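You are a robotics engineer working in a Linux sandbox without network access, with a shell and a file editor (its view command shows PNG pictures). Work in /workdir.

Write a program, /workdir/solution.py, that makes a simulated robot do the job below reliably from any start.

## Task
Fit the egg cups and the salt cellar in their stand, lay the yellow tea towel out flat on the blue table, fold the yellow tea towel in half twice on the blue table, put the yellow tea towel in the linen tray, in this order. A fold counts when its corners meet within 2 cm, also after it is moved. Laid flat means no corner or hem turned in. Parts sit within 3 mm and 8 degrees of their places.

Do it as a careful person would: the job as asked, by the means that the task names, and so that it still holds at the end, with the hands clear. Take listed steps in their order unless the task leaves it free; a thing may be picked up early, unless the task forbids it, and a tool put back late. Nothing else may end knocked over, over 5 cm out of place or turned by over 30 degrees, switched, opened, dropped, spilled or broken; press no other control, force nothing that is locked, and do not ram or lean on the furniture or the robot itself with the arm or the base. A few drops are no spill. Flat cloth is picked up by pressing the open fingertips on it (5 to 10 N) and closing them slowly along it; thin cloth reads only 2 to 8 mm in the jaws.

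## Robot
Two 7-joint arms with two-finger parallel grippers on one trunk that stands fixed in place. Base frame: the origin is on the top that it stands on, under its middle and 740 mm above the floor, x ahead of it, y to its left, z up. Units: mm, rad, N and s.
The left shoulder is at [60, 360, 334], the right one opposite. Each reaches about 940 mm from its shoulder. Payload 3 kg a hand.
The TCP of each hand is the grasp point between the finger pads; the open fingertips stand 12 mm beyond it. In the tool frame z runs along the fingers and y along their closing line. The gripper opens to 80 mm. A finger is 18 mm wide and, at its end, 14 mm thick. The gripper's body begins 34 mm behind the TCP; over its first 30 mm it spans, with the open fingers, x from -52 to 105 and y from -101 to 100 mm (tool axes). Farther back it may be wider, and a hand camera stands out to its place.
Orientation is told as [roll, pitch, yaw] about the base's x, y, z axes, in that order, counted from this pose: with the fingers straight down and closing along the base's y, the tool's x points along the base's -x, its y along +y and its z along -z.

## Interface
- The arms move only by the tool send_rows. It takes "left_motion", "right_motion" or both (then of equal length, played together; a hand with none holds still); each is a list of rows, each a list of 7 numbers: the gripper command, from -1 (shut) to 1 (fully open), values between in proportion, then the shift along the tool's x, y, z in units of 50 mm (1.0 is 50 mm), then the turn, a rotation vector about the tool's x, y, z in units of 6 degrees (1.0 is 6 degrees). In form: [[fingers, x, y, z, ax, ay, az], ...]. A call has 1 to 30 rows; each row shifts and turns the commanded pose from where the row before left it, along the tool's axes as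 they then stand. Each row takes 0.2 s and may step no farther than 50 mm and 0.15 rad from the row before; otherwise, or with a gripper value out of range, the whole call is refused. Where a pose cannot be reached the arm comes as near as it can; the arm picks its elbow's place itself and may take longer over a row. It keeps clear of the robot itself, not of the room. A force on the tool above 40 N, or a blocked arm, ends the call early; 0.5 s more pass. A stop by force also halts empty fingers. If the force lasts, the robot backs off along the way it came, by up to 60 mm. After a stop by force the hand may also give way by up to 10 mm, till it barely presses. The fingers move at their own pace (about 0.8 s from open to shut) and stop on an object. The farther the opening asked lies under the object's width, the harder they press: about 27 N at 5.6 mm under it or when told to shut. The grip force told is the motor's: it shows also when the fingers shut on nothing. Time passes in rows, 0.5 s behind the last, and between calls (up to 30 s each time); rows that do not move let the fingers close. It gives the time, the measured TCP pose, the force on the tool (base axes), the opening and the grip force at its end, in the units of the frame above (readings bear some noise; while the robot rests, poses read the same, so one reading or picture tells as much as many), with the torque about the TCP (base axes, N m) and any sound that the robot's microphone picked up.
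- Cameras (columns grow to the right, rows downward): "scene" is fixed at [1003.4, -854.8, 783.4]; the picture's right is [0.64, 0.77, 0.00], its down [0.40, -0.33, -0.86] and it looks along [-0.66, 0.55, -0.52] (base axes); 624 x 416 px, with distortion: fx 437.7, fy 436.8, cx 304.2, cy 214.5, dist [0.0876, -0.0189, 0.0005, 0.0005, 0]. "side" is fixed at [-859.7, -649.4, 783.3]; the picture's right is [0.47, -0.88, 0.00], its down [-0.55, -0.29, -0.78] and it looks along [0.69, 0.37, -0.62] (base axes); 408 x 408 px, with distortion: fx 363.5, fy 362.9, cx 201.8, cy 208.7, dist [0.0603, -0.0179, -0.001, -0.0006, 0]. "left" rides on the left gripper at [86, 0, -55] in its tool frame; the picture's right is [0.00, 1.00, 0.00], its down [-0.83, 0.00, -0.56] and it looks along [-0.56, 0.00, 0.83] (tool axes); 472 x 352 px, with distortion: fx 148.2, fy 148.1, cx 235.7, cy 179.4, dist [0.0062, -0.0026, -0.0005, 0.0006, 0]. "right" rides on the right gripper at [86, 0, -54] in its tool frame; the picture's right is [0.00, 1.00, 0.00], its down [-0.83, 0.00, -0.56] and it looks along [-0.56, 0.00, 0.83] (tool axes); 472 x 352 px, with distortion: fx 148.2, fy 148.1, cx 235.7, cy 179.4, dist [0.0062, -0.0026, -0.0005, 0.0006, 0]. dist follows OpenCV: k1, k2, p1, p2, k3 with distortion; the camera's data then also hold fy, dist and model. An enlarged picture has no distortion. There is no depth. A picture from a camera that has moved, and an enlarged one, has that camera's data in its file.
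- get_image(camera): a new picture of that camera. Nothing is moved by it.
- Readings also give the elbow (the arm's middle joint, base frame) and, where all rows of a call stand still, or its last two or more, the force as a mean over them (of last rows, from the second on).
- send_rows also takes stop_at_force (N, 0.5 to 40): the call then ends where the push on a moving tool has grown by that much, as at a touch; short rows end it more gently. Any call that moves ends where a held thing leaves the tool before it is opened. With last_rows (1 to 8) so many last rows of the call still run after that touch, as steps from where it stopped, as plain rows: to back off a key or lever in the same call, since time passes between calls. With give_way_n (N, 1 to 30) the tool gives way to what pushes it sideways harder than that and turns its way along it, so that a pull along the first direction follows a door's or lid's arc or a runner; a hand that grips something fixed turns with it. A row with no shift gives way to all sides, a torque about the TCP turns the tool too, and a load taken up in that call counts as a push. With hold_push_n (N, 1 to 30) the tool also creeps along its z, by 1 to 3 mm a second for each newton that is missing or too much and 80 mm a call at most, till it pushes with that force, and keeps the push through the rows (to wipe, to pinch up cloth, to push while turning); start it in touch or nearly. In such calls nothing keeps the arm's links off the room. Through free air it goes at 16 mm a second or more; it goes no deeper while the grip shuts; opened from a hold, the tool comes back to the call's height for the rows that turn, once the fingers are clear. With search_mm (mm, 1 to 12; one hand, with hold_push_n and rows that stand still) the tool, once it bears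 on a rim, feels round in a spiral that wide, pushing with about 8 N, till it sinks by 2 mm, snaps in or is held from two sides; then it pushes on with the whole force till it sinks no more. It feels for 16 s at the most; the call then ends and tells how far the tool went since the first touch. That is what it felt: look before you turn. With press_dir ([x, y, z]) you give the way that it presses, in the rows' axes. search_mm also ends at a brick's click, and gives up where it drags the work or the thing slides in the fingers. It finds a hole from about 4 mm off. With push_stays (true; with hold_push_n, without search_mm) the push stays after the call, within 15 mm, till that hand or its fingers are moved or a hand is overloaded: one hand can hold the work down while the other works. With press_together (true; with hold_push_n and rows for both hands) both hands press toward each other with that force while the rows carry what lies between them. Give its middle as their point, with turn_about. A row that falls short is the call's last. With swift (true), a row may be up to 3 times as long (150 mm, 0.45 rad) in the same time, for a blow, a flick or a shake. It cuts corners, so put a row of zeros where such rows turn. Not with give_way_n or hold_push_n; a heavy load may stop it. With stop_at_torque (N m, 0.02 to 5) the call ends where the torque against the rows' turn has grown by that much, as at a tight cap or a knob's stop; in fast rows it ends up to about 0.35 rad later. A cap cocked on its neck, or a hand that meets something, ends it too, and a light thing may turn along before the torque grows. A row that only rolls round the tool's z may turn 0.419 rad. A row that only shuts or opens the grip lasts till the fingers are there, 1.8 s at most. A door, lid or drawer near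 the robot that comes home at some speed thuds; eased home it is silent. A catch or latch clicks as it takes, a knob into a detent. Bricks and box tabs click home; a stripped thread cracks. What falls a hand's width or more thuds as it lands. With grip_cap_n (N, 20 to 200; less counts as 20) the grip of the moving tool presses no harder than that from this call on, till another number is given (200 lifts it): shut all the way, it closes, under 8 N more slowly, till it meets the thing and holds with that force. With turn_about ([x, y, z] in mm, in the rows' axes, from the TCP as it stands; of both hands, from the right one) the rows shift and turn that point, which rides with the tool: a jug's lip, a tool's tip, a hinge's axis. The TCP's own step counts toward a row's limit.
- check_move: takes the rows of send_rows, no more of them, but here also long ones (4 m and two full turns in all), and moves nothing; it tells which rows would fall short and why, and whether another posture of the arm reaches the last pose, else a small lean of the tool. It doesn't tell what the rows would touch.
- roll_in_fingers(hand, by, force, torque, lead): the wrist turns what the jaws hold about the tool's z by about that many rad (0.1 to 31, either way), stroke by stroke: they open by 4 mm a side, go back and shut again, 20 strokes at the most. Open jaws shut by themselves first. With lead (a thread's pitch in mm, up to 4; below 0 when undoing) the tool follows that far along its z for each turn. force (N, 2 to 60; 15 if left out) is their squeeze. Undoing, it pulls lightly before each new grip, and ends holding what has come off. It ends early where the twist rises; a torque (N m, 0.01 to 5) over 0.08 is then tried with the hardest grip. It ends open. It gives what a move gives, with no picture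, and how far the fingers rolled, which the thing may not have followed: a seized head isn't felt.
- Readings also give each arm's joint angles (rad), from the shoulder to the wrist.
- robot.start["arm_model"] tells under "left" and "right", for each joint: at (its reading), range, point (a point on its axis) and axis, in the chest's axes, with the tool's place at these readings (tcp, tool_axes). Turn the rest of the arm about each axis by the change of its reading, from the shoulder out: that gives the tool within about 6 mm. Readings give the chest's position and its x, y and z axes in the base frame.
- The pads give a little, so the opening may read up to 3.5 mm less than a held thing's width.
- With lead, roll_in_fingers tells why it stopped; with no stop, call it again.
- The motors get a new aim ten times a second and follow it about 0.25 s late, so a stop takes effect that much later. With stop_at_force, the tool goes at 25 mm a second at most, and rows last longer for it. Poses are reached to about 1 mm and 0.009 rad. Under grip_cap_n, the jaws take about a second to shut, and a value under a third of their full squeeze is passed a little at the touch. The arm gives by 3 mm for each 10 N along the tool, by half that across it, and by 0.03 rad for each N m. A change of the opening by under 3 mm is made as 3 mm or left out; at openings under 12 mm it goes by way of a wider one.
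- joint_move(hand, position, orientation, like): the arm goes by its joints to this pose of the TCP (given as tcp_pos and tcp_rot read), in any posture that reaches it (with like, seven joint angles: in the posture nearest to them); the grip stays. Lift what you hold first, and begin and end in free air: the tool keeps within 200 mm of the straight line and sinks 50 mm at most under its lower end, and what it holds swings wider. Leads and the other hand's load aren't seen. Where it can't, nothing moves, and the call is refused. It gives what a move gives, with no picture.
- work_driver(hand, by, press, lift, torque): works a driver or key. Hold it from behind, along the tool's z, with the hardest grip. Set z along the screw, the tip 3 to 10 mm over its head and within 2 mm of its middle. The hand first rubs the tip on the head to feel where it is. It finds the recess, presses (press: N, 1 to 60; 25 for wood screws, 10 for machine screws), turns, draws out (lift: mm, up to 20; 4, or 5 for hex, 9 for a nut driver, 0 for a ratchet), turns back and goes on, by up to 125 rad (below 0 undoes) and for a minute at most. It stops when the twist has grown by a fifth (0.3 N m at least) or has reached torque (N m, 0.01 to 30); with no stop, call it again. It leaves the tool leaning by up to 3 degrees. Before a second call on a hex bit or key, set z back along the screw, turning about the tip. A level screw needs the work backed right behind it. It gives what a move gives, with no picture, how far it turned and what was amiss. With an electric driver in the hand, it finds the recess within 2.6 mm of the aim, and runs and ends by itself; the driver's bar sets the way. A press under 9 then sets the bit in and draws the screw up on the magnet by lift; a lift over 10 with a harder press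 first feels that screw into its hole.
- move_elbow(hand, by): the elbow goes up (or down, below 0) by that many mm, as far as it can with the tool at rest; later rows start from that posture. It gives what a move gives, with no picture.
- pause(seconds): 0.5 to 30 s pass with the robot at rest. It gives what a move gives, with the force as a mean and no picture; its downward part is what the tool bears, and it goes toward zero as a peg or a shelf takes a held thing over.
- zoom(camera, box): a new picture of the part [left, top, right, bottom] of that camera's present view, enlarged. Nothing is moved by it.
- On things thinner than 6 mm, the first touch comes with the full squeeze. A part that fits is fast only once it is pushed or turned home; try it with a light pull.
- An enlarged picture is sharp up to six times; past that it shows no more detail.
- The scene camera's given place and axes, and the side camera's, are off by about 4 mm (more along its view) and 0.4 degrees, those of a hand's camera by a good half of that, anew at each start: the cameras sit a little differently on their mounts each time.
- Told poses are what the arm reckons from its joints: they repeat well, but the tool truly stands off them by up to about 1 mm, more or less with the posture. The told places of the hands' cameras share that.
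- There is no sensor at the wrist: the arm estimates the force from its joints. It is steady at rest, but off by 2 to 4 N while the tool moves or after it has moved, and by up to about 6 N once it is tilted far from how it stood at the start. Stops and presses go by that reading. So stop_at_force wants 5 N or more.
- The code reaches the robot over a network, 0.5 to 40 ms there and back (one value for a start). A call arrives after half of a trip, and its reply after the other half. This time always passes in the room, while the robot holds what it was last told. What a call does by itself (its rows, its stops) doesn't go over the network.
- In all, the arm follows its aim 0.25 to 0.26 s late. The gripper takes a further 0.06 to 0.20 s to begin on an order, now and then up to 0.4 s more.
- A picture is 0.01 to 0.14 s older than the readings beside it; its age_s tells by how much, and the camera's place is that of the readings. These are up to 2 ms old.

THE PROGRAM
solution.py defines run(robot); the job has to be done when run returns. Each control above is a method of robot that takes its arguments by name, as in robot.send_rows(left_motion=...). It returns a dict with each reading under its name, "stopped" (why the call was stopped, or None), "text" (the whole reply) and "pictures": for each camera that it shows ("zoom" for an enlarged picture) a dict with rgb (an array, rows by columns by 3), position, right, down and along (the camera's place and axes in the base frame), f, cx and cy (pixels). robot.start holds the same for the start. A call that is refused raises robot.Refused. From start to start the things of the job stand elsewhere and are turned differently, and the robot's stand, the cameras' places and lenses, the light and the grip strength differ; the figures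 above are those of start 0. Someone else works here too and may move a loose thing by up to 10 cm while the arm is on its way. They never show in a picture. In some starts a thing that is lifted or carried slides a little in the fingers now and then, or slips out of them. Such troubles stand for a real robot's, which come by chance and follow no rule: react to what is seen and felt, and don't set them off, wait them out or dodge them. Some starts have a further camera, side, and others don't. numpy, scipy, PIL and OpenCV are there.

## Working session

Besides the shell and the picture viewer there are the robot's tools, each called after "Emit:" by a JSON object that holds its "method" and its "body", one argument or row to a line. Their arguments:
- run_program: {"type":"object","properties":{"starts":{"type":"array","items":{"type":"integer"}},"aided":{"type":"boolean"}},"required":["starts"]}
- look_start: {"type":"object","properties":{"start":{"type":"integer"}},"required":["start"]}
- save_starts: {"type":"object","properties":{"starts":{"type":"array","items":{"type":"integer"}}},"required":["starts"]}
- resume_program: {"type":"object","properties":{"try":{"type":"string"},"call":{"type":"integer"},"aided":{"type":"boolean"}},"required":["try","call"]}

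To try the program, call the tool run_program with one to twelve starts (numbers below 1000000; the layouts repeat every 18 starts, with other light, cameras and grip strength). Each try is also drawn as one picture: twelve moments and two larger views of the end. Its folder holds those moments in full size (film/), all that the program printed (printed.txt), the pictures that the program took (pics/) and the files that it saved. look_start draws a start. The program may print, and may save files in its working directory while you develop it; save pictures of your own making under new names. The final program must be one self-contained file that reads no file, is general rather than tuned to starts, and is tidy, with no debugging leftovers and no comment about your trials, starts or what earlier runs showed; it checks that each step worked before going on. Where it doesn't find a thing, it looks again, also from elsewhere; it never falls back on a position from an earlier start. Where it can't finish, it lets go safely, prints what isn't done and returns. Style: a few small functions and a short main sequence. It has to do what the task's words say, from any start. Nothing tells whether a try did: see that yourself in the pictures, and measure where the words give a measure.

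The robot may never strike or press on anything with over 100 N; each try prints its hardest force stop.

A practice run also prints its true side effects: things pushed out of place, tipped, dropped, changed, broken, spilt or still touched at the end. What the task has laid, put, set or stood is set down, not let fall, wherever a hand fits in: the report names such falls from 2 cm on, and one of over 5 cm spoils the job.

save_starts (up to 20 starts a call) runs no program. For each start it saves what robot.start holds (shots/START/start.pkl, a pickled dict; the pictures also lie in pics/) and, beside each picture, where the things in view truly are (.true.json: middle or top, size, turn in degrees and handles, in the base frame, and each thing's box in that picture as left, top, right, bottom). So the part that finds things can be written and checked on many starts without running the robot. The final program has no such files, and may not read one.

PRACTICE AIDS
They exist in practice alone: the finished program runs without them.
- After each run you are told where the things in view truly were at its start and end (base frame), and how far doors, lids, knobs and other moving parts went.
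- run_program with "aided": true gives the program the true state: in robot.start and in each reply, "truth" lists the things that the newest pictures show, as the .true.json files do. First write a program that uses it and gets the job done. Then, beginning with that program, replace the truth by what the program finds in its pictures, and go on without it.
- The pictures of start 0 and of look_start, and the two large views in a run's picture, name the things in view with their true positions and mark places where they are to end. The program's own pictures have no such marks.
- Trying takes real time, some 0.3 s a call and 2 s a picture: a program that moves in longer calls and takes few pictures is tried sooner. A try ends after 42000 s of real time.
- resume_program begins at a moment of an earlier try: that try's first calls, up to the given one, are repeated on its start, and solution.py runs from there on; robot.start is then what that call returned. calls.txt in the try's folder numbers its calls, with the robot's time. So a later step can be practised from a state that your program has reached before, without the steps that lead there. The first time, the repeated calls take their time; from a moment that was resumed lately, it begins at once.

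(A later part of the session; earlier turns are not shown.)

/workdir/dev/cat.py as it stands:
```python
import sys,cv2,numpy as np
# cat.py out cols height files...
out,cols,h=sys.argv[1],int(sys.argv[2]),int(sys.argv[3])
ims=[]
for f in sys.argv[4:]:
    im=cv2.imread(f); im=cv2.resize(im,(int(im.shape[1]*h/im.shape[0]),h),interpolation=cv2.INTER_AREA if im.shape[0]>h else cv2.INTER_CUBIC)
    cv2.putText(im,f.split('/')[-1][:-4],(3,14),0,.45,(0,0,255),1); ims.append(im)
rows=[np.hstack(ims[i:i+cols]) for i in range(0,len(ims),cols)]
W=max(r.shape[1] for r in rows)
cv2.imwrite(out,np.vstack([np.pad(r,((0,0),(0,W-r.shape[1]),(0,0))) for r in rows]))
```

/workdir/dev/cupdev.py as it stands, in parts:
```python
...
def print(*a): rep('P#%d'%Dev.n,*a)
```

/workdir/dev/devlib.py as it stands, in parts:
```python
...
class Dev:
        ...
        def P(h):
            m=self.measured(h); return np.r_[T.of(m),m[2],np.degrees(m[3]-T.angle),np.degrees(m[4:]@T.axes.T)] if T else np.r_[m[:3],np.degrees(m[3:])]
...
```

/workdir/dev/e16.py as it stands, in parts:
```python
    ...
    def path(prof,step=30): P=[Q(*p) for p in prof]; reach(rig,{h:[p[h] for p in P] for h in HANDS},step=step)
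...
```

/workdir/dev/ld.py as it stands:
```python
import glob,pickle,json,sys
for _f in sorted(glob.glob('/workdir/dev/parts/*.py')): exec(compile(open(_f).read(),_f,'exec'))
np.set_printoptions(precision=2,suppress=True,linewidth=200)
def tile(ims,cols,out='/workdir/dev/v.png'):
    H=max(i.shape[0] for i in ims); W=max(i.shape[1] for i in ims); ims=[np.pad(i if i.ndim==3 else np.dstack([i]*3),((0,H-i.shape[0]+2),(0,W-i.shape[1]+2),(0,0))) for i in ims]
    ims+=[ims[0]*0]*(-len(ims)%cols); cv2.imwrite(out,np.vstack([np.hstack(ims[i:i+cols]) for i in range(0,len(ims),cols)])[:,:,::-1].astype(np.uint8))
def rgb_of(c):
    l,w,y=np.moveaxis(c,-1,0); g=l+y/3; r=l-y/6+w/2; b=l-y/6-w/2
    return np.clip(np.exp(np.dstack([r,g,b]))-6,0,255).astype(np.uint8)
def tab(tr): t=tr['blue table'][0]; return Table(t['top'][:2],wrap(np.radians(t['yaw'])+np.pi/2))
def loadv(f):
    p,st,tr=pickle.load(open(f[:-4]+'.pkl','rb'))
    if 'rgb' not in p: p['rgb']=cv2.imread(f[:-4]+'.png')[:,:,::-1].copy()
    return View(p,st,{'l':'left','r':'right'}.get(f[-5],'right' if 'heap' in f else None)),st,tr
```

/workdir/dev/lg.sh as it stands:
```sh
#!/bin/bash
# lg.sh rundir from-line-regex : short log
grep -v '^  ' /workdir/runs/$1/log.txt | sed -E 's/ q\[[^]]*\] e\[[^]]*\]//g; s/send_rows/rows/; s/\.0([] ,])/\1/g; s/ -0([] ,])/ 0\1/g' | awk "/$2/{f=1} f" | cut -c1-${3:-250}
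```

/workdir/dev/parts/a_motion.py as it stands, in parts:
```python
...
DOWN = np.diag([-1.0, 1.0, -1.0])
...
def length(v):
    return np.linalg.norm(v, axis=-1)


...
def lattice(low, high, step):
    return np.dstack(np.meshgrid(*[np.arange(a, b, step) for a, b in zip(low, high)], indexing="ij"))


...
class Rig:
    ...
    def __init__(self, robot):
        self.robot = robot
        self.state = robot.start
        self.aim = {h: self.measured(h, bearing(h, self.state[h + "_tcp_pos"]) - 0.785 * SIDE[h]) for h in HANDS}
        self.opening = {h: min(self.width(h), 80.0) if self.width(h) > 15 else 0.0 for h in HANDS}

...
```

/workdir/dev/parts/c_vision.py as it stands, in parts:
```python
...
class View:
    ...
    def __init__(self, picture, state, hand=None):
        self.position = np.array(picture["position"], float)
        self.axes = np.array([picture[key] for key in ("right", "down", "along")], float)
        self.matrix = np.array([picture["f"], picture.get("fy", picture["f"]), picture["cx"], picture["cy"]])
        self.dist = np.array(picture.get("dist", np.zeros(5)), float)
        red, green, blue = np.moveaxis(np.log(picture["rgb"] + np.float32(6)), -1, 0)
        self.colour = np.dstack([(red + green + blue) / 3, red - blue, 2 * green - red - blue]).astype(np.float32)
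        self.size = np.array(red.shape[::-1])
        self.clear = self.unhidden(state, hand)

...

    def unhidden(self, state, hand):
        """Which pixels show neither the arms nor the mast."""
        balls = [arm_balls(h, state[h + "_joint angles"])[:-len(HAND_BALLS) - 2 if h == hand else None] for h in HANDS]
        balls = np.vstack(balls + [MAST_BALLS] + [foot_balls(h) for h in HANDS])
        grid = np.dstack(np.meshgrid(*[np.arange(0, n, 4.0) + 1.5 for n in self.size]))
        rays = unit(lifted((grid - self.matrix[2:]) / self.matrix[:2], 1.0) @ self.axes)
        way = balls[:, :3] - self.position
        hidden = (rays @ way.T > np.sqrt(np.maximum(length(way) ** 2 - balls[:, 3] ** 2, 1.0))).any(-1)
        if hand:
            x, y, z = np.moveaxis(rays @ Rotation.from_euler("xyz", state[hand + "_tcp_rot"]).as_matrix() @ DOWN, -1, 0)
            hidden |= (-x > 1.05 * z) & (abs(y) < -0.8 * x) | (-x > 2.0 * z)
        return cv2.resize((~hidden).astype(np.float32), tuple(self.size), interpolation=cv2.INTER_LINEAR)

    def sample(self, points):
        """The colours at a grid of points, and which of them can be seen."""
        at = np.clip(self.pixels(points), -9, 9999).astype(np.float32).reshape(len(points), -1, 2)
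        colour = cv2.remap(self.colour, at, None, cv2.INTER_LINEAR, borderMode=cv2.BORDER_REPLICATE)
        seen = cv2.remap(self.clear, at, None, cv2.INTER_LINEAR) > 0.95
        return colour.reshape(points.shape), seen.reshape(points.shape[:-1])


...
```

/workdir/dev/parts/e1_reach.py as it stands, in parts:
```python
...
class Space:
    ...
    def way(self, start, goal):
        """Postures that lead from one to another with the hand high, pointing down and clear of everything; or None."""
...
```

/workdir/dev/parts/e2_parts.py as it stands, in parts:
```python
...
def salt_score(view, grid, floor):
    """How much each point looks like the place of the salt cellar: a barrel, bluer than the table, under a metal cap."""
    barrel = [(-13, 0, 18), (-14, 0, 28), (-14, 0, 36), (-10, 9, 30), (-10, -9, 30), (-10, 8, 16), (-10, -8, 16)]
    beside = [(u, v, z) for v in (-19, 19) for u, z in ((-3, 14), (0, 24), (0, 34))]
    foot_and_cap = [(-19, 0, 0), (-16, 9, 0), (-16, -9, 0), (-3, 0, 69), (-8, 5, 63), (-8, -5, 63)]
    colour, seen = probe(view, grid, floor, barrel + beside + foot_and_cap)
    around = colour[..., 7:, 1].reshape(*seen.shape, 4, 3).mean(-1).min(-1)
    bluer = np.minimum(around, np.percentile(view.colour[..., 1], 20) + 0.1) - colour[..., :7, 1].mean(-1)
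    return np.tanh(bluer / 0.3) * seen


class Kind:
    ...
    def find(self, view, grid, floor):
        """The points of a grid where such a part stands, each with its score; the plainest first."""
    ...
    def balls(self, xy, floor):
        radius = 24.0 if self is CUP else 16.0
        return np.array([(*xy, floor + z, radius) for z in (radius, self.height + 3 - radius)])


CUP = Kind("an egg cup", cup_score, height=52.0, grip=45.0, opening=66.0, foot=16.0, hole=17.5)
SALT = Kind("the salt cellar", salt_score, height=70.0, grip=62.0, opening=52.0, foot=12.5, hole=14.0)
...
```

Emit:
{"method": "run_program", "body": {
  "starts": [0,1,2,3,9,13],
  "aided": true
}}

```text
start 0: the program ran to its end; ended at 216 s after 85 calls; force stops 1, the hardest at 40 N; side effects: none; picture: runs/028_start0/film.png
truly, at the start (base frame, mm): egg cup stand middle [225.0, -326.0, 8.0], turned -30.0 degrees; banded egg cup middle [159.0, -10.0, 26.0], turned -59.0 degrees; banded egg cup middle [192.0, -157.0, 26.0], turned -21.0 degrees; banded egg cup middle [43.0, -106.0, 26.0], turned 57.0 degrees; banded egg cup middle [66.0, -198.0, 26.0], turned 20.0 degrees; blue salt cellar middle [386.0, -87.0, 35.0], turned 143.0 degrees; yellow tea towel middle [-385.0, -485.0, 20.0], its own corners [[-231.0, -452.0, 1.0], [-343.0, -502.0, 1.0], [-403.0, -473.0, 42.0], [-399.0, -640.0, 1.0]], 25% lying open; blue table top [290.0, 134.0, 0.0], turned -135.0 degrees; linen tray inside top [587.0, 361.0, 5.0], turned -141.0 degrees
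truly, at the end (base frame, mm): egg cup stand middle [255.0, -323.0, 8.0], turned -26.0 degrees; banded egg cup middle [159.0, -10.0, 26.0], turned -59.0 degrees; banded egg cup middle [202.0, -342.0, 34.0], turned 39.0 degrees; banded egg cup middle [43.0, -106.0, 26.0], turned 57.0 degrees; banded egg cup middle [66.0, -198.0, 26.0], turned 20.0 degrees; blue salt cellar middle [386.0, -87.0, 35.0], turned 143.0 degrees; yellow tea towel middle [-385.0, -485.0, 20.0], its own corners [[-231.0, -452.0, 1.0], [-343.0, -502.0, 1.0], [-403.0, -473.0, 42.0], [-399.0, -640.0, 1.0]], 25% lying open; blue table top [290.0, 134.0, 0.0], turned -135.0 degrees; linen tray inside top [587.0, 361.0, 5.0], turned -141.0 degrees; linen tray middle [587.0, 361.0, 15.0], turned 39.0 degrees

start 1: the program ran to its end; ended at 542 s after 289 calls; force stops 0; side effects: none; picture: runs/028_start1/film.png
truly, at the start (base frame, mm): egg cup stand middle [152.0, -247.0, 8.0], turned 134.0 degrees; banded egg cup middle [134.0, -64.0, 26.0], turned 173.0 degrees; banded egg cup middle [257.0, -70.0, 26.0], turned 146.0 degrees; banded egg cup middle [-112.0, -57.0, 26.0], turned 88.0 degrees; banded egg cup middle [199.0, -130.0, 26.0], turned -33.0 degrees; blue salt cellar middle [321.0, -13.0, 35.0], turned 46.0 degrees; yellow tea towel middle [-373.0, -388.0, 23.0], its own corners [[-220.0, -369.0, 1.0], [-332.0, -409.0, 1.0], [-423.0, -331.0, 35.0], [-418.0, -529.0, 1.0]], 22% lying open; blue table top [290.0, 205.0, 0.0], turned -135.0 degrees; linen tray inside top [610.0, 409.0, 5.0], turned -145.0 degrees
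truly, at the end (base frame, mm): egg cup stand middle [178.0, -215.0, 8.0], turned 134.0 degrees; banded egg cup middle [178.0, -272.0, 34.0], turned -66.0 degrees; banded egg cup middle [122.0, -215.0, 34.0], turned -51.0 degrees; banded egg cup middle [234.0, -216.0, 34.0], turned -131.0 degrees; banded egg cup middle [179.0, -158.0, 34.0], turned -76.0 degrees; blue salt cellar middle [214.0, -193.0, 30.0], turned -7.0 degrees; yellow tea towel middle [-373.0, -388.0, 23.0], its own corners [[-220.0, -369.0, 1.0], [-332.0, -409.0, 1.0], [-423.0, -331.0, 35.0], [-418.0, -529.0, 1.0]], 22% lying open; blue table top [290.0, 205.0, 0.0], turned -135.0 degrees; linen tray inside top [610.0, 409.0, 5.0], turned -145.0 degrees; linen tray middle [610.0, 409.0, 15.0], turned 35.0 degrees

start 2: the program ran to its end; ended at 221 s after 115 calls; force stops 0; side effects: none; picture: runs/028_start2/film.png
truly, at the start (base frame, mm): egg cup stand middle [474.0, -502.0, 8.0], turned 95.0 degrees; banded egg cup middle [326.0, -532.0, 26.0], turned 41.0 degrees; banded egg cup middle [531.0, -319.0, 26.0], turned 13.0 degrees; banded egg cup middle [199.0, -373.0, 26.0], turned -37.0 degrees; banded egg cup middle [390.0, -382.0, 26.0], turned -21.0 degrees; blue salt cellar middle [168.0, -447.0, 35.0], turned 1.0 degrees; yellow tea towel middle [144.0, -906.0, 22.0], its own corners [[250.0, -788.0, 1.0], [199.0, -888.0, 1.0], [-10.0, -908.0, 1.0], [239.0, -1020.0, 1.0]], 25% lying open; blue table top [210.0, -100.0, 0.0], turned -90.0 degrees; linen tray inside top [361.0, 365.0, 5.0], turned -89.0 degrees; plastic plant pot middle [-85.0, -910.0, 60.0], turned -90.0 degrees; succulent middle [-85.0, -570.0, 53.0], turned 160.0 degrees
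truly, at the end (base frame, mm): egg cup stand middle [474.0, -502.0, 8.0], turned 95.0 degrees; banded egg cup middle [437.0, -546.0, 34.0], turned 40.0 degrees; banded egg cup middle [512.0, -459.0, 34.0], turned -17.0 degrees; banded egg cup middle [199.0, -373.0, 26.0], turned -37.0 degrees; banded egg cup middle [431.0, -466.0, 34.0], turned -21.0 degrees; blue salt cellar middle [168.0, -447.0, 35.0], turned 1.0 degrees; yellow tea towel middle [144.0, -906.0, 22.0], its own corners [[250.0, -788.0, 1.0], [199.0, -888.0, 1.0], [-10.0, -908.0, 1.0], [239.0, -1020.0, 1.0]], 25% lying open; blue table top [210.0, -100.0, 0.0], turned -90.0 degrees; linen tray inside top [361.0, 365.0, 5.0], turned -89.0 degrees; linen tray middle [361.0, 365.0, 15.0], turned 91.0 degrees

start 3: the program ran to its end; ended at 226 s after 79 calls; force stops 0; side effects: none; picture: runs/028_start3/film.png
truly, at the start (base frame, mm): egg cup stand middle [196.0, -264.0, 8.0], turned -122.0 degrees; banded egg cup middle [80.0, -86.0, 26.0], turned -86.0 degrees; banded egg cup middle [395.0, -122.0, 26.0], turned -156.0 degrees; banded egg cup middle [12.0, -182.0, 26.0], turned -101.0 degrees; banded egg cup middle [59.0, 126.0, 26.0], turned -52.0 degrees; blue salt cellar middle [435.0, -20.0, 35.0], turned 14.0 degrees; yellow tea towel middle [-367.0, -291.0, 21.0], its own corners [[-206.0, -278.0, 1.0], [-303.0, -321.0, 1.0], [-397.0, -253.0, 31.0], [-420.0, -398.0, 1.0]], 22% lying open; blue table top [290.0, 205.0, 0.0], turned -135.0 degrees; linen tray inside top [590.0, 429.0, 5.0], turned -141.0 degrees
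truly, at the end (base frame, mm): egg cup stand middle [228.0, -241.0, 8.0], turned -123.0 degrees; banded egg cup middle [80.0, -86.0, 26.0], turned -86.0 degrees; banded egg cup middle [173.0, -252.0, 34.0], turned -141.0 degrees; banded egg cup middle [12.0, -182.0, 26.0], turned -101.0 degrees; banded egg cup middle [59.0, 126.0, 26.0], turned -52.0 degrees; blue salt cellar middle [435.0, -20.0, 35.0], turned 14.0 degrees; yellow tea towel middle [-367.0, -291.0, 21.0], its own corners [[-206.0, -278.0, 1.0], [-303.0, -321.0, 1.0], [-397.0, -253.0, 31.0], [-420.0, -398.0, 1.0]], 22% lying open; blue table top [290.0, 205.0, 0.0], turned -135.0 degrees; linen tray inside top [590.0, 429.0, 5.0], turned -141.0 degrees; linen tray middle [590.0, 429.0, 15.0], turned 39.0 degrees

start 9: the program ran to its end; ended at 262 s after 115 calls; force stops 0; side effects: none; picture: runs/028_start9/film.png
truly, at the start (base frame, mm): egg cup stand middle [226.0, -262.0, 8.0], turned 65.0 degrees; banded egg cup middle [-103.0, -71.0, 26.0], turned -86.0 degrees; banded egg cup middle [-5.0, -174.0, 26.0], turned -15.0 degrees; banded egg cup middle [138.0, -152.0, 26.0], turned 92.0 degrees; banded egg cup middle [101.0, 13.0, 26.0], turned 77.0 degrees; blue salt cellar middle [296.0, -56.0, 35.0], turned -157.0 degrees; yellow tea towel middle [-413.0, -345.0, 20.0], its own corners [[-268.0, -322.0, 1.0], [-377.0, -367.0, 2.0], [-463.0, -297.0, 53.0], [-428.0, -497.0, 1.0]], 23% lying open; blue table top [290.0, 205.0, 0.0], turned -135.0 degrees; linen tray inside top [723.0, 412.0, 5.0], turned -130.0 degrees
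truly, at the end (base frame, mm): egg cup stand middle [245.0, -254.0, 8.0], turned 65.0 degrees; banded egg cup middle [-103.0, -71.0, 26.0], turned -86.0 degrees; banded egg cup middle [-5.0, -174.0, 26.0], turned -15.0 degrees; banded egg cup middle [193.0, -274.0, 34.0], turned 152.0 degrees; banded egg cup middle [101.0, 13.0, 26.0], turned 77.0 degrees; blue salt cellar middle [296.0, -56.0, 35.0], turned -157.0 degrees; yellow tea towel middle [-413.0, -345.0, 20.0], its own corners [[-268.0, -322.0, 1.0], [-377.0, -367.0, 2.0], [-463.0, -297.0, 53.0], [-428.0, -497.0, 1.0]], 23% lying open; blue table top [290.0, 205.0, 0.0], turned -135.0 degrees; linen tray inside top [723.0, 412.0, 5.0], turned -130.0 degrees; linen tray middle [723.0, 412.0, 15.0], turned 50.0 degrees

start 13: the program ran to its end; ended at 340 s after 213 calls; force stops 0; side effects: none; picture: runs/028_start13/film.png
truly, at the start (base frame, mm): egg cup stand middle [510.0, -509.0, 8.0], turned -166.0 degrees; banded egg cup middle [175.0, -593.0, 26.0], turned 159.0 degrees; banded egg cup middle [462.0, -260.0, 26.0], turned 62.0 degrees; banded egg cup middle [235.0, -393.0, 26.0], turned 125.0 degrees; banded egg cup middle [363.0, -316.0, 26.0], turned 142.0 degrees; blue salt cellar middle [332.0, -459.0, 35.0], turned -106.0 degrees; yellow tea towel middle [178.0, -908.0, 21.0], its own corners [[311.0, -830.0, 1.0], [238.0, -905.0, 1.0], [114.0, -849.0, 3.0], [222.0, -1005.0, 12.0]], 21% lying open; blue table top [210.0, -100.0, 0.0], turned -90.0 degrees; linen tray inside top [366.0, 241.0, 5.0], turned -113.0 degrees; plastic plant pot middle [-85.0, -910.0, 60.0], turned -90.0 degrees; succulent middle [-85.0, -570.0, 53.0], turned 160.0 degrees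; linen tray middle [366.0, 241.0, 15.0], turned 67.0 degrees
truly, at the end (base frame, mm): egg cup stand middle [510.0, -509.0, 8.0], turned -166.0 degrees; banded egg cup middle [539.0, -460.0, 34.0], turned 70.0 degrees; banded egg cup middle [481.0, -557.0, 34.0], turned 16.0 degrees; banded egg cup middle [558.0, -538.0, 34.0], turned 26.0 degrees; banded egg cup middle [462.0, -479.0, 34.0], turned -7.0 degrees; blue salt cellar middle [511.0, -509.0, 43.0], turned 164.0 degrees; yellow tea towel middle [178.0, -908.0, 21.0], its own corners [[311.0, -830.0, 1.0], [238.0, -905.0, 1.0], [114.0, -849.0, 3.0], [222.0, -1005.0, 12.0]], 21% lying open; blue table top [210.0, -100.0, 0.0], turned -90.0 degrees; linen tray inside top [366.0, 241.0, 5.0], turned -113.0 degrees; linen tray middle [366.0, 241.0, 15.0], turned 67.0 degrees
```

```bash
cd /workdir/runs; for s in 0 1 2 3 9 13; do echo "== $s"; cut -c1-220 028_start$s/rep.txt; grep REAL 028_start$s/log.txt; done
```

```text
== 0
survey #3 t9 True stand [0,-1] seated 0 loose c1 c0 c0 c2 s3
!40 N  #9 ease_stand
P#13 Looking again, because the stand is no longer where it was
survey #16 t41 True stand [-1,-2] seated 0 loose c1 c0 c0 c0 s3
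P#47 Looking again, because an egg cup is no longer where it was
survey #50 t94 True stand [0,-4] seated 1 loose c1 c0 c2 s3
P#54 Looking again, because an egg cup is no longer where it was
survey #57 t118 True stand [-2,-4] seated 1 loose c0 c1 c1 s2
P#61 Looking again, because an egg cup is no longer where it was
survey #64 t144 True stand [-2,-2] seated 1 loose c1 c0 c1 s3
P#68 Looking again, because an egg cup is no longer where it was
survey #71 t169 True stand [-3,-3] seated 1 loose c0 c1 c1 s3
P#75 Looking again, because an egg cup is no longer where it was
survey #78 t192 True stand [-1,-4] seated 1 loose c1 c0 c1 s3
P#82 Looking again, because an egg cup is no longer where it was
survey #85 t215 True stand [-1,-4] seated 1 loose c1 c0 c2 s3
END t 215 stand moved [30,4]
EXC #85 Trouble('not all the parts sit in their stand') ['fill_stand']
REAL 187
== 1
survey #8 t22 True stand [-1,0] seated 0 loose c1 c1 c0 c2 s3
set_down #26 l [200,0]
P#57 Looking again, because an egg cup is no longer where it was
survey #65 t116 True stand [0,0] seated 1 loose c1 c2 c1 s4
P#89 Looking again, because an egg cup is no longer where it was
survey #97 t182 True stand [0,0] seated 2 loose c2 c0 s4
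set_down #115 r [300,-80]
seat #137 l p0.0 3 off 1 z34
seat #158 l p0.0 3 off 1 z34
P#161 Looking again, because an egg cup is no longer where it was
survey #164 t295 True stand [0,-1] seated 4 loose s4
seat #194 l p0.2 4 off 0 z43
P#215 Looking again, because no arm can get at the salt cellar
survey #231 t404 True stand [1,-1] seated 4 loose s28
P#235 Looking again, because the salt cellar is no longer where it was
survey #251 t464 True stand [1,0] seated 4 loose s28
P#255 Looking again, because the salt cellar is no longer where it was
survey #260 t504 True stand [-1,0] seated 4 loose s14
P#277 Looking again, because a hand cannot get to its place
survey #283 t541 True stand [0,-1] seated 4 loose s11
END t 541 stand moved [27,32]
EXC #283 Trouble('not all the parts sit in their stand') ['fill_stand']
REAL 526
== 2
survey #3 t7 True stand [-2,1] seated 0 loose c2 c1 c3 c1 s2
seat #22 r p0.4 1 off 0 z34
seat #41 r p0.4 1 off 1 z34
P#44 Looking again, because an egg cup is no longer where it was
survey #48 t53 True stand [0,0] seated 2 loose c3 c1 s2
seat #67 r p0.0 3 off 2 z34
P#71 Looking again, because an egg cup is no longer where it was
survey #74 t95 True stand [-1,1] seated 3 loose c2 s2
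P#78 Looking again, because an egg cup is no longer where it was
survey #81 t117 True stand [-1,1] seated 3 loose c2 s2
P#85 Looking again, because an egg cup is no longer where it was
survey #88 t139 True stand [-1,1] seated 3 loose c2 s2
P#92 Looking again, because an egg cup is no longer where it was
survey #97 t166 True stand [0,0] seated 3 loose c3 s2
P#101 Looking again, because an egg cup is no longer where it was
survey #106 t193 True stand [0,-1] seated 3 loose c3 s2
P#110 Looking again, because an egg cup is no longer where it was
survey #115 t220 True stand [0,0] seated 3 loose c3 s2
END t 220 stand moved [2,-1]
EXC #115 Trouble('not all the parts sit in their stand') ['fill_stand']
REAL 213
== 3
survey #3 t10 True stand [-2,4] seated 0 loose c3 c2 c5 c4 s4
P#34 Looking again, because an egg cup is no longer where it was
survey #37 t64 True stand [-1,4] seated 1 loose c2 c3 c4 s4
P#41 Looking again, because an egg cup is no longer where it was
survey #44 t90 True stand [-1,4] seated 1 loose c2 c3 c4 s4
P#48 Looking again, because an egg cup is no longer where it was
survey #51 t116 True stand [-1,4] seated 1 loose c3 c4 c2 s4
P#55 Looking again, because an egg cup is no longer where it was
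survey #58 t146 True stand [-1,4] seated 1 loose c2 c3 c5 s5
P#62 Looking again, because an egg cup is no longer where it was
survey #65 t172 True stand [-1,4] seated 1 loose c3 c2 c4 s4
P#69 Looking again, because an egg cup is no longer where it was
survey #72 t200 True stand [-1,4] seated 1 loose c3 c2 c4 s5
P#76 Looking again, because an egg cup is no longer where it was
survey #79 t226 True stand [-1,4] seated 1 loose c2 c3 c4 s5
END t 226 stand moved [34,19]
EXC #79 Trouble('not all the parts sit in their stand') ['fill_stand']
REAL 194
== 9
survey #3 t9 True stand [0,0] seated 0 loose c1 c3 c2 c2 s3
P#46 Looking again, because an egg cup is no longer where it was
survey #49 t69 True stand [1,0] seated 1 loose c3 c2 c2 s3
P#55 Looking again, because an egg cup is no longer where it was
survey #60 t101 True stand [1,0] seated 1 loose c3 c2 c2 s3
P#66 Looking again, because an egg cup is no longer where it was
survey #71 t133 True stand [1,0] seated 1 loose c1 c3 c2 s3
P#77 Looking again, because an egg cup is no longer where it was
survey #82 t165 True stand [1,0] seated 1 loose c3 c2 c1 s3
P#88 Looking again, because an egg cup is no longer where it was
survey #93 t199 True stand [1,0] seated 1 loose c2 c3 c2 s4
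P#99 Looking again, because an egg cup is no longer where it was
survey #104 t231 True stand [0,0] seated 1 loose c2 c3 c1 s3
P#110 Looking again, because an egg cup is no longer where it was
survey #115 t261 True stand [1,0] seated 1 loose c2 c3 c2 s3
END t 261 stand moved [19,8]
EXC #115 Trouble('not all the parts sit in their stand') ['fill_stand']
REAL 217
== 13
survey #3 t7 True stand [-2,0] seated 0 loose c3 c3 c5 c4 s6
seat #24 r p0.2 1 off 0 z34
seat #45 r p0.0 2 off 1 z34
P#54 Looking again, because the part is not in the fingers
survey #57 t84 True stand [-2,0] seated 2 loose c4 c4 s6
set_down #73 l [200,-50]
seat #95 r p0.2 3 off 1 z34
seat #116 r p0.0 4 off 1 z34
set_down #130 r [122,-341]
P#130 Looking again, because the arm cannot bring the salt cellar to its place
survey #132 t195 True stand [-3,0] seated 4 loose s5
seat #154 r p0.2 4 off 0 z43
P#158 Looking again, because the salt cellar is no longer where it was
survey #164 t240 True stand [-3,0] seated 4 loose s38
P#167 Looking again, because the salt cellar is no longer where it was
survey #173 t264 True stand [-4,0] seated 3 loose c3 s38
P#178 Looking again, because the fingers met something on their way to an egg cup
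survey #186 t292 True stand [-3,0] seated 4 loose s38
P#189 Looking again, because the salt cellar is no longer where it was
survey #195 t315 True stand [-4,0] seated 4 loose s38
P#198 Looking again, because the salt cellar is no longer where it was
survey #204 t339 True stand [-3,0] seated 4 loose s38
END t 339 stand moved [2,0]
EXC #204 Trouble('not all the parts sit in their stand') ['fill_stand']
REAL 352
```

```bash
cd /workdir/dev; for a in "0 47" "0 54" "2 44" "2 71" "3 34" "3 41" "9 55" "1 161" "13 158" "13 164" "13 162" "13 160"; do set -- $a; f=$(grep "^#$2 s" ../runs/028_start$1/log.txt | cut -d' ' -f2); echo ../runs/028_start$1/$f.png; done > /tmp/fl; cat /tmp/fl; python3 cat.py v.png 4 250 $(grep -v '/.png' /tmp/fl)
```

```text
../runs/028_start0/s12_look_closely_l.png
../runs/028_start0/s14_look_closely_l.png
../runs/028_start2/s14_look_closely_r.png
../runs/028_start2/s23_look_closely_l.png
../runs/028_start3/s09_look_closely_l.png
../runs/028_start3/s11_look_closely_l.png
../runs/028_start9/s14_look_closely_l.png
../runs/028_start1/s38_look_closely_l.png
../runs/028_start13/s37_look_closely_r.png
../runs/028_start13/s40_survey_parts_r.png
../runs/028_start13/s39_survey_parts_r.png
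../runs/028_start13/s38_survey_parts_r.png
```

View /workdir/dev/v.png

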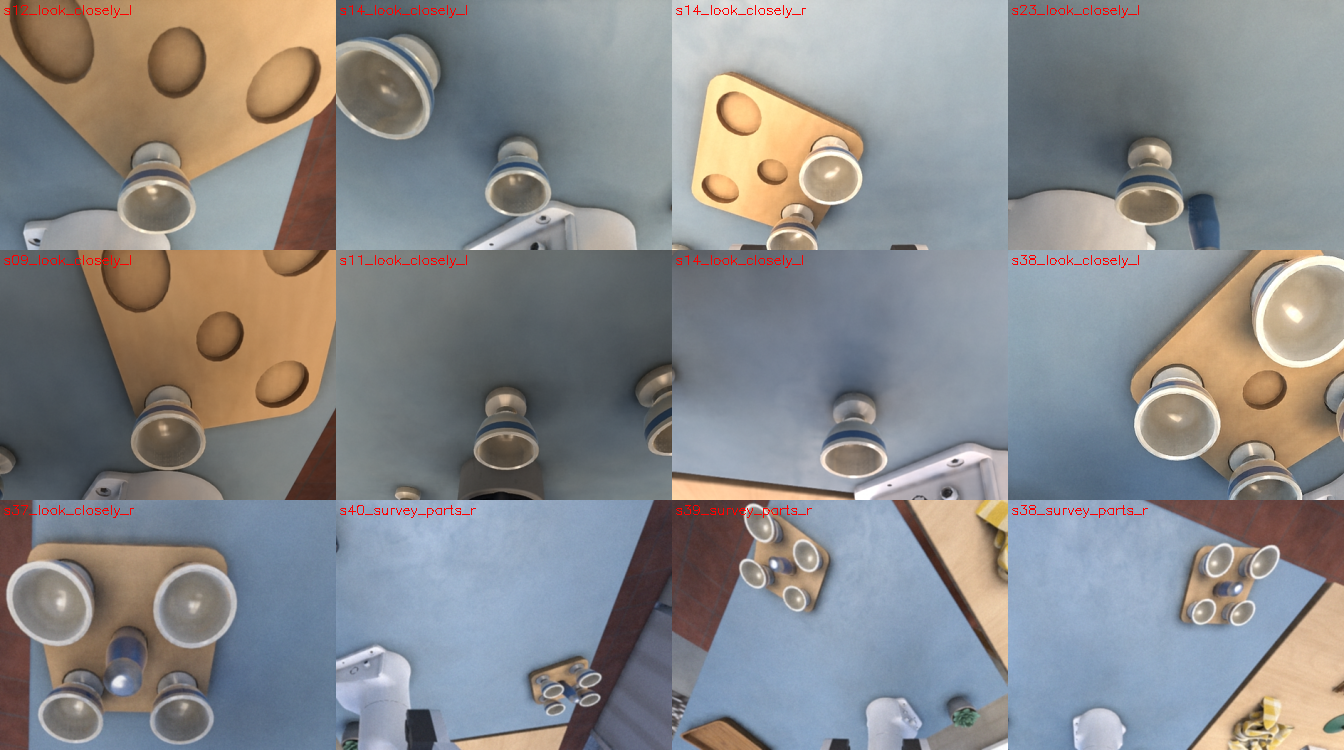

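```bash
cd /workdir/dev; ./lg.sh 028_start0 '^#4 ' 200 | head -32; echo; ./lg.sh 028_start13 '^#48 ' 200 | head -14;  echo; ./lg.sh 028_start13 '^#117 ' 200 | head -34
```

```text
#4 joint_mov t 20.5 r [-30.1 -849.9 459.4 240.6 0.1 0.1] F[-1,0,1] w80.0/0 
>> travel
#5 joint_mov t 22.9 l [319.8 -364.8 109.1 -179.8 0.2 0] F[0,-1,0] w80.0/0.1 
>> refit_stand
#7 s02_refit_stand_l
refit [0.7,0.9] 0.6
#8 rows t 24.6 l [319.7 -364 32 -179.8 0 -0.1] F[-3,0,0] w0.0/21.3 
#9 rows t 25.8 l [319.8 -364.1 28.7 -179.8 0 -0.1] F[-1,1,0] w0.0/0.1 stopped in row 4 (left hand): the force on the tool passed its limit at 40 N (the readings
REP !40 N  #9 ease_stand
#10 rows t 26.5 l [319.9 -364.2 28.8 -179.8 0.1 -0.1] F[-1,1,1] w0.0/0.1 
#11 rows t 28.1 l [320.3 -364 138.9 -179.8 0 -0.1] F[-1,1,-1] w0.0/0.1 
#12 rows t 29.4 l [320.2 -364.2 138.8 -179.8 0 -0.1] F[-2,0,0] w65.9/0.1 
>> refit_stand
#13 s03_refit_stand_l
REP P#13 Looking again, because the stand is no longer where it was
>> survey_parts
>> travel
#14 joint_mov t 31.8 l [129.4 380.3 400.7 -89.5 0.1 -0.2] F[-1,-1,-1] w65.9/0.1 
>> travel
#15 joint_mov t 41 r [104.6 -217.2 379.6 -74.9 0.2 -0.2] F[0,0,0] w80.0/0.1 
#16 s04_survey_parts_r
REP survey #16 t41 True stand [-1,-2] seated 0 loose c1 c0 c0 c0 s3
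>> ease_stand
>> travel
#17 joint_mov t 50.2 r [-30.5 -850.4 459.7 240.2 0.2 0] F[-2,0,0] w80.0/0 
>> travel
#18 joint_mov t 52.5 l [319.4 -367.4 108.8 -179.7 0.1 0.2] F[-1,1,0] w65.9/0.1 
>> refit_stand
#20 s05_refit_stand_l
refit [0.7,0.9] 0.5
#21 rows t 54.2 l [320.6 -365.5 31.8 -179.7 -0.1 0] F[1,-1,-1] w0.0/19 
#22 rows t 57.5 l [344.3 -329.7 28.7 -179.6 0 -0.1] F[-4,1,6] w0.0/18.1 


#117 joint_mov t 170.2 r [111.4 -332.1 142.5 104.7 3 -11.1] F[1,-2,0] w57.2/0.1 
>> take_part
>> look_closely
#119 s29_look_closely_r
close [-0.1,-7.1] [6.4,7.6]
#120 rows t 171.4 r [119.6 -331.5 105.4 105.2 3.1 -11] F[1,-2,0] w52.2/0.1 
#121 rows t 173.8 r [122.1 -340.2 61.5 105.3 3.1 -11] F[1,0,0] w52.2/0 
#122 rows t 174.9 r [122 -340.3 61.5 105.3 3.1 -11] F[0,0,2] w22.5/38 
#123 rows t 176.2 r [110.4 -331.8 142.1 105.2 3.1 -11] F[0,-2,-1] w22.2/37.6 
took right cost 24 w 22.2
>> travel
#124 joint_mov t 178.6 r [246.2 -395.6 158.6 173.4 24.9 -10.2] F[0,-2,0] w22.2/38 
NO WAY
>> travel
#125 joint_mov t 180.8 r [110.8 -331.1 142.1 105 3 -11] F[2,-2,0] w22.2/38.2 
>> set_down
#127 rows t 184.1 r [122.7 -341.1 75.8 105.2 3 -11.1] F[1,-2,0] w22.2/37.6 
#128 rows t 185.7 r [122.8 -341.3 61.8 105.2 3 -11.1] F[1,-1,1] w22.2/37.8 
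#129 rows t 186.6 r [122.8 -341.2 61.7 104.9 3 -11.2] F[1,-1,1] w34.2/0 
#130 rows t 187.9 r [123.1 -341.2 141.3 104.9 3 -11.2] F[0,-1,0] w34.2/0.1 
REP set_down #130 r [122,-341]
REP P#130 Looking again, because the arm cannot bring the salt cellar to its place
>> survey_parts
>> travel
#131 joint_mov t 195.2 r [154.6 -189.4 380.4 195 0.1 0.1] F[0,-1,0] w34.2/0 
#132 s30_survey_parts_r
REP survey #132 t195 True stand [-3,0] seated 4 loose s5
>> ease_stand
eased [2,0]
>> move_part
>> choose_reaches
options [('r', np.float64(0.2), 24, 18, True), ('r', np.float64(0.2), 27, 18, True), ('r', np.float64(0.4), 27, 20, True), ('r', np.float64(0.6), 12, 9, False), ('r', np.float64(0.6), 12, 12, False), 
>> travel
#133 joint_mov t 202.2 r [112.3 -332.9 141.8 284.9 3 -11] F[1,-1,0] w34.2/0.1 
```

```bash
cd /workdir/dev; python3 - <<'E'
s=open('parts/c_vision.py').read()
s=s.replace("self.clear = self.unhidden(state, hand)","self.nearness = self.hiding(state, hand)")
s=s.replace('''    def unhidden(self, state, hand):
        """Which pixels show neither the arms nor the mast."""''','''    def hiding(self, state, hand):
        """For each pixel, one over the distance of the arm or the mast that it shows."""''')
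s=s.replace('''        hidden = (rays @ way.T > np.sqrt(np.maximum(length(way) ** 2 - balls[:, 3] ** 2, 1.0))).any(-1)
''','''        hits = rays @ way.T > np.sqrt(np.maximum(length(way) ** 2 - balls[:, 3] ** 2, 1.0))
        nearness = (hits / np.maximum(length(way) - balls[:, 3] / 2, 1.0)).max(-1)
''')
s=s.replace('''            hidden |= (-x > 1.05 * z) & (abs(y) < -0.8 * x) | (-x > 2.0 * z)
        return cv2.resize((~hidden).astype(np.float32), tuple(self.size), interpolation=cv2.INTER_LINEAR)''','''            nearness[(-x > 1.05 * z) & (abs(y) < -0.8 * x) | (-x > 2.0 * z)] = 1.0
        return cv2.resize(nearness.astype(np.float32), tuple(self.size), interpolation=cv2.INTER_LINEAR)''')
s=s.replace('''        seen = cv2.remap(self.clear, at, None, cv2.INTER_LINEAR) > 0.95
        return colour.reshape(points.shape), seen.reshape(points.shape[:-1])''','''        nearness = cv2.remap(self.nearness, at, None, cv2.INTER_LINEAR, borderValue=1.0).reshape(points.shape[:-1])
        return colour.reshape(points.shape), nearness * length(points - self.position) < 1''')
open('parts/c_vision.py','w').write(s)
s=open('parts/e2_parts.py').read()
s=s.replace("""    around = colour[..., 7:, 1].reshape(*seen.shape, 4, 3).mean(-1).min(-1)
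    bluer = np.minimum(around, np.percentile(view.colour[..., 1], 20) + 0.1) - colour[..., :7, 1].mean(-1)
    return np.tanh(bluer / 0.3) * seen""","""    around = colour[..., 7:, 1].reshape(*seen.shape, 4, 3).mean(-1).min(-1, keepdims=True)
    around = np.minimum(around, np.percentile(view.colour[..., 1], 20) + 0.1 + 0.3 * (floor > 0))
    return np.tanh((around - colour[..., :7, 1]).mean(-1) / 0.3) * seen""")
open('parts/e2_parts.py','w').write(s)
E
cat > t10.py <<'E'
exec(open('ld.py').read()); import util,time,re,os
S=lambda a: str(np.round(np.asarray(a,float)).astype(int).tolist()).replace(' ','')
for R in sorted(glob.glob('../runs/%s_start*'%sys.argv[1])):
    out=[]
    for f in sorted(glob.glob(R+'/s*_look_closely_*.png')):
        v,st,d=loadv(f); h={'l':'left','r':'right'}[f[-5]]; A=Rotation.from_euler('xyz',st[h+'_tcp_rot']).as_matrix()@DOWN; p=np.array(st[h+'_tcp_pos'])+A[:,2]*75
        c=[(length(np.array(t['centre'][:2])-p[:2]),k,np.array(t['centre'])) for k,n in((CUP,'banded egg cup'),(SALT,'blue salt cellar')) for t in d[n]]; _,k,P=min(c,key=lambda x:x[0]); fl=round(P[2]-k.height/2)
        g=lattice(P[:2]-25,P[:2]+25,.6); sc=k.score(v,g,fl); e=g.reshape(-1,2)[sc.argmax()]-P[:2]; F=k.find(v,g,fl)
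        out.append('%s:%s%s%d(%.0f)'%(os.path.basename(f)[1:3],'c' if k is CUP else 'S','^' if fl else '',sc.max()*100,length(F[0][1]-P[:2]) if F else length(e)))
    print(R[-7:],*out)
E
python3 t10.py 028
```

```text
_start0 07:c94(1) 12:c^84(1) 14:c82(1) 16:c83(1) 18:c86(1) 20:c83(1) 22:c84(1)
_start1 04:c97(2) 07:c92(3) 12:c^75(1) 16:c97(3) 21:c^92(1) 25:c98(2) 26:c96(2) 31:c^93(3) 32:c96(2) 37:c^93(2) 38:c^94(2) 40:S90(7) 47:S^92(12) 55:c^96(3) 63:c^95(3) 66:S^89(20)
start13 02:c72(4) 07:c^97(3) 08:c97(3) 13:c^96(3) 14:c95(1) 16:c95(1) 17:c96(4) 22:c^96(4) 23:c95(3) 28:c^96(4) 29:S83(7) 31:S93(6) 36:S^79(13) 37:S^82(14) 41:c^94(4) 45:c^94(3) 49:c^94(4) 53:c^95(4)
_start2 02:c92(3) 07:c^96(3) 08:c96(4) 13:c^95(3) 14:c^93(3) 17:c95(3) 22:c^93(3) 23:c73(2) 25:c79(2) 27:c77(2) 29:c74(2) 32:c75(2) 35:c73(2)
_start3 04:c88(2) 09:c^82(2) 11:c74(3) 13:c64(4) 15:c75(4) 17:c83(4) 19:c76(4) 21:c64(4)
_start9 04:c96(2) 12:c^76(1) 14:c94(1) 16:c93(2) 18:c93(2) 20:c92(2) 22:c93(2) 24:c94(2)
```

```bash
cd /workdir/dev; ./lg.sh 028_start13 '^#46 ' 200 | head -22; ./lg.sh 028_start1 '^#195 ' 200 | grep -v '^>>\|options' | head -42;  ./lg.sh 028_start1 '^#26[0-9] ' 200 | grep -v '^>>\|options' | head -32
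```

```text
#46 joint_mov t 63.8 r [-30.1 -849.9 460.3 255 0.1 -0.1] F[1,0,-1] w57.0/0 
>> travel
#47 joint_mov t 67.7 l [44.9 -254.1 125.2 -135.1 -16.1 -16.1] F[1,-1,0] w80.0/0.1 
>> take_part
>> look_closely
#49 s14_look_closely_l
close [0.9,-0.5] [2.3,-4]
#50 rows t 68.9 l [36.9 -268 85.9 -135.3 -16.2 -16.1] F[2,0,0] w66.0/0 
#51 rows t 71.3 l [25 -280.1 44.3 -135.1 -16.2 -16.1] F[1,0,1] w66.0/0 
#52 rows t 72.9 l [24.9 -280.1 44.5 -135.1 -16.1 -16.1] F[1,1,2] w44.5/38.1 
#53 rows t 74.1 l [36.6 -264.4 97.5 -135 -16.4 -16.2] F[1,-2,-1] w0.0/25.3 stopped in row 4 (left hand): the held thing left the tool; the commanded pose is now the 
#54 rows t 75 l [45.3 -254.2 125 -134.9 -16.4 -16.3] F[0,0,-1] w0.0/27.5 
REP P#54 Looking again, because the part is not in the fingers
>> survey_parts
>> travel
#55 joint_mov t 79 l [130.2 380.1 399.9 -90.2 0 0.1] F[1,-1,0] w0.0/27.9 
>> travel
#56 joint_mov t 84.7 r [154 -189 379.4 -164.7 -0.1 -0.2] F[1,-2,1] w57.0/0 
#57 s15_survey_parts_r
REP survey #57 t84 True stand [-2,0] seated 2 loose c4 c4 s6
>> ease_stand
eased [2,0]
#195 joint_mov t 335.2 l [228.2 -378.7 166.2 -38.6 20.6 -7.4] F[0,2,-1] w34.2/0.1 
#196 joint_mov t 336.6 l [189.8 -381.1 155.4 -14.3 22.4 -5.5] F[2,1,0] w34.2/0 
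#197 check left hand would fall short: row 1 (row 1: the arm would meet the robot's body; short by 41 mm and 0 rad; no clear posture reaches the last pose from here; it does with the tool turned by [-
#198 joint_mov t 338.2 l [225.8 -385.6 167 -27.5 17.8 -8] F[0,1,-2] w34.2/0 
#199 joint_mov t 339.2 l [207 -380.6 155.4 -29.5 10.2 -5.7] F[2,-2,-2] w34.2/0 
#200 check left hand would fall short: row 1 (row 1: the arm would meet the robot's body; short by 6 mm and 0 rad; no clear posture reaches the last pose from here; it does with the tool turned by [-0
#201 joint_mov t 342.7 l [291.4 -268.1 180.7 -116.7 13.7 -3.7] F[-1,-2,0] w34.2/0 
#202 joint_mov t 345.3 l [207 -381 154.7 -209.6 10.1 -5.5] F[2,1,0] w34.2/0.2 
#203 check left hand would fall short: row 1 (row 1: the arm would meet the robot's body; short by 10 mm and 0 rad; no clear posture reaches the last pose from here; it does with the tool turned by [-
#204 joint_mov t 347.1 l [283.7 -271.4 180.5 -184.5 20.5 -1] F[-1,-2,-2] w34.2/0 
#205 joint_mov t 348.5 l [189.6 -380.2 154.6 -194.6 22.2 -5.8] F[2,1,0] w34.2/0.1 
#206 check left hand would fall short: row 1 (row 1: the arm would meet the robot's body; short by 42 mm and 0 rad; no clear posture reaches the last pose from here; it does with the tool turned by [-
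#207 joint_mov t 353.7 l [189.6 -380.6 154.8 -374.2 22.2 -5.5] F[-1,-1,-1] w34.2/0.1 
#208 check left hand would fall short: row 1 (row 1: the arm would meet the robot's body; short by 41 mm and 0 rad; no clear posture reaches the last pose from here; it does with the tool turned by [-
#209 joint_mov t 358.2 l [175.4 -377 155.3 165.5 33.2 -8.5] F[1,0,-2] w34.2/0 
#210 check left hand would fall short: row 1 (row 1: the arm would meet the robot's body; short by 19 mm and 0 rad; no clear posture reaches the last pose from here; it does with the tool turned by [-
#211 joint_mov t 360.7 l [175.9 -377.8 155.7 -141 33.4 -8.8] F[-2,0,-3] w34.2/0 stopped (left hand): the arm was blocked (arm near the robot's body); the commanded pose i
#212 check left hand would fall short: row 2 (row 2: the arm would meet the robot's body; short by 4 mm and 0.105 rad; no clear posture reaches the last pose from here; it does with the tool turned by
#213 joint_mov t 362.9 l [230.6 -403.8 204.2 -85.5 29.3 -11] F[0,1,-3] w34.2/0.1 
#214 joint_mov t 364.7 l [206.7 -381.2 154.9 -29.6 10 -5.7] F[0,-1,-2] w34.2/0 
#215 check left hand would fall short: row 1 (row 1: the arm would meet the robot's body; short by 6 mm and 0 rad; no clear posture reaches the last pose from here; it does with the tool turned by [-0
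REP P#215 Looking again, because no arm can get at the salt cellar
#216 joint_mov t 369.1 l [129.8 380.2 400.3 -104.7 0.1 0] F[2,0,-1] w34.2/0.1 
#217 joint_mov t 377.9 r [127.7 -271.3 379.9 -74.6 0.1 -0.2] F[0,-1,-1] w54.7/0.1 
#218 s48_survey_parts_r
#219 joint_mov t 382.1 r [396.7 -292.5 380.3 240.5 0.1 0.1] F[-1,0,0] w54.7/0 
#220 s49_survey_parts_r
#221 joint_mov t 389.2 r [61 -533.2 297.6 330.4 16.8 -17.9] F[0,0,0] w54.7/0.1 
#222 joint_mov t 390.4 r [-69.3 -560.9 380.1 360.7 0.1 0.3] F[2,0,-1] w54.7/0 
#223 s50_survey_parts_r
#224 joint_mov t 395.6 r [50.7 -492.3 372.4 335.9 10.7 -10.3] F[-1,1,0] w54.7/0 
#225 joint_mov t 396.8 r [62.1 -450.1 315.2 324.5 13.3 -18.4] F[0,-1,0] w54.7/0 
#226 joint_mov t 397.9 r [3.6 -360.8 379.9 330.3 -0.1 0.1] F[0,0,-2] w54.7/0 
#227 s51_survey_parts_r
#228 joint_mov t 404.7 r [265.4 -251.4 379.7 270.6 -0.2 0.2] F[-1,0,0] w54.7/0 
#229 s52_survey_parts_r
#230 s53_survey_parts_s
#231 s54_survey_parts_s
REP survey #231 t404 True stand [1,-1] seated 4 loose s28
eased [27,32]
#232 joint_mov t 424.7 r [-30 -850.2 460.2 240.5 0 -0.2] F[1,-1,-1] w54.7/0.1 
#233 joint_mov t 427.4 l [249.7 -341 158.1 -134.5 -7.7 -8.1] F[4,-1,-1] w34.2/0 
#260 s65_survey_parts_r
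REP survey #260 t504 True stand [-1,0] seated 4 loose s14
eased [27,32]
#261 joint_mov t 513.6 r [-29.9 -850.2 460 240.4 0 0.3] F[-1,-2,-1] w54.7/0 
#262 joint_mov t 517.6 l [208.1 -364.7 157.5 -89.5 0.1 -11.6] F[2,-3,-3] w34.2/0 
#264 s66_look_closely_l
close [5.8,8.3] [7.9,-11.2]
#265 rows t 518.8 l [222.5 -374.9 122.3 -89.5 0 -11.6] F[-2,0,1] w52.4/0 
#266 rows t 521.1 l [222.1 -383.7 78.3 -89.5 0.1 -11.6] F[1,-1,1] w52.4/0 
#267 rows t 522.2 l [222.1 -384 78.2 -89.6 0.4 -11.3] F[0,-2,0] w20.9/33.6 
#268 rows t 523.5 l [208.2 -365 158 -89.4 -0.1 -11.5] F[0,0,-2] w20.9/34.3 
took left cost 13 w 20.9
#269 joint_mov t 524.4 l [220.1 -374.9 150.4 -89.4 -0.1 -11.5] F[0,1,1] w20.9/33.5 
#271 s67_refit_stand_l
refit [-1.6,-4.9] -1.1
edge 14 [1.2,2] true [0.3,2.9]
#272 s68_seat_part_l
edge 12.5 [7.7,7.3] true [-1.3,0.2]
#273 rows t 525.8 l [221.7 -386.5 87.4 -89.5 0.5 -11.4] F[0,-1,0] w20.9/33.8 
#274 s69_seat_part_l
edge 14 [0.2,0] true [0.1,2.9]
#275 rows t 526.8 l [222.4 -386.9 85.7 -89.5 0.4 -11.4] F[0,2,11] w20.9/33.9 
#276 rows t 527.7 l [224 -386.8 85.1 -89.4 0 -11.4] F[1,5,18] w20.5/34.5 
#277 rows t 528.6 l [219.4 -387.5 71.3 -89.9 -0.1 -11.4] F[0,1,-1] w0.0/26.6 stopped in row 2 (left hand): the held thing left the tool; the commanded pose is now the 
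REP P#277 Looking again, because a hand cannot get to its place
#278 rows t 529.6 l [219.4 -387.5 71.3 -89.9 -0.1 -11.4] F[0,0,-1] w12.2/0 
#279 rows t 531 l [219.5 -387 151.5 -89.9 -0.1 -11.4] F[0,1,-1] w12.2/0.1 
#280 joint_mov t 534.3 l [129.3 380.6 399.9 -104.4 0.1 0] F[-3,-1,1] w12.2/0 
#281 joint_mov t 538 r [585.9 -620.8 427.8 -275.5 0.3 0.9] F[0,0,0] w54.7/0 
#282 joint_mov t 541.7 r [127.5 -271.1 380.5 -74.5 0.2 -0.1] F[1,-2,0] w54.7/0.1 
#283 s70_survey_parts_r
REP survey #283 t541 True stand [0,-1] seated 4 loose s11
```

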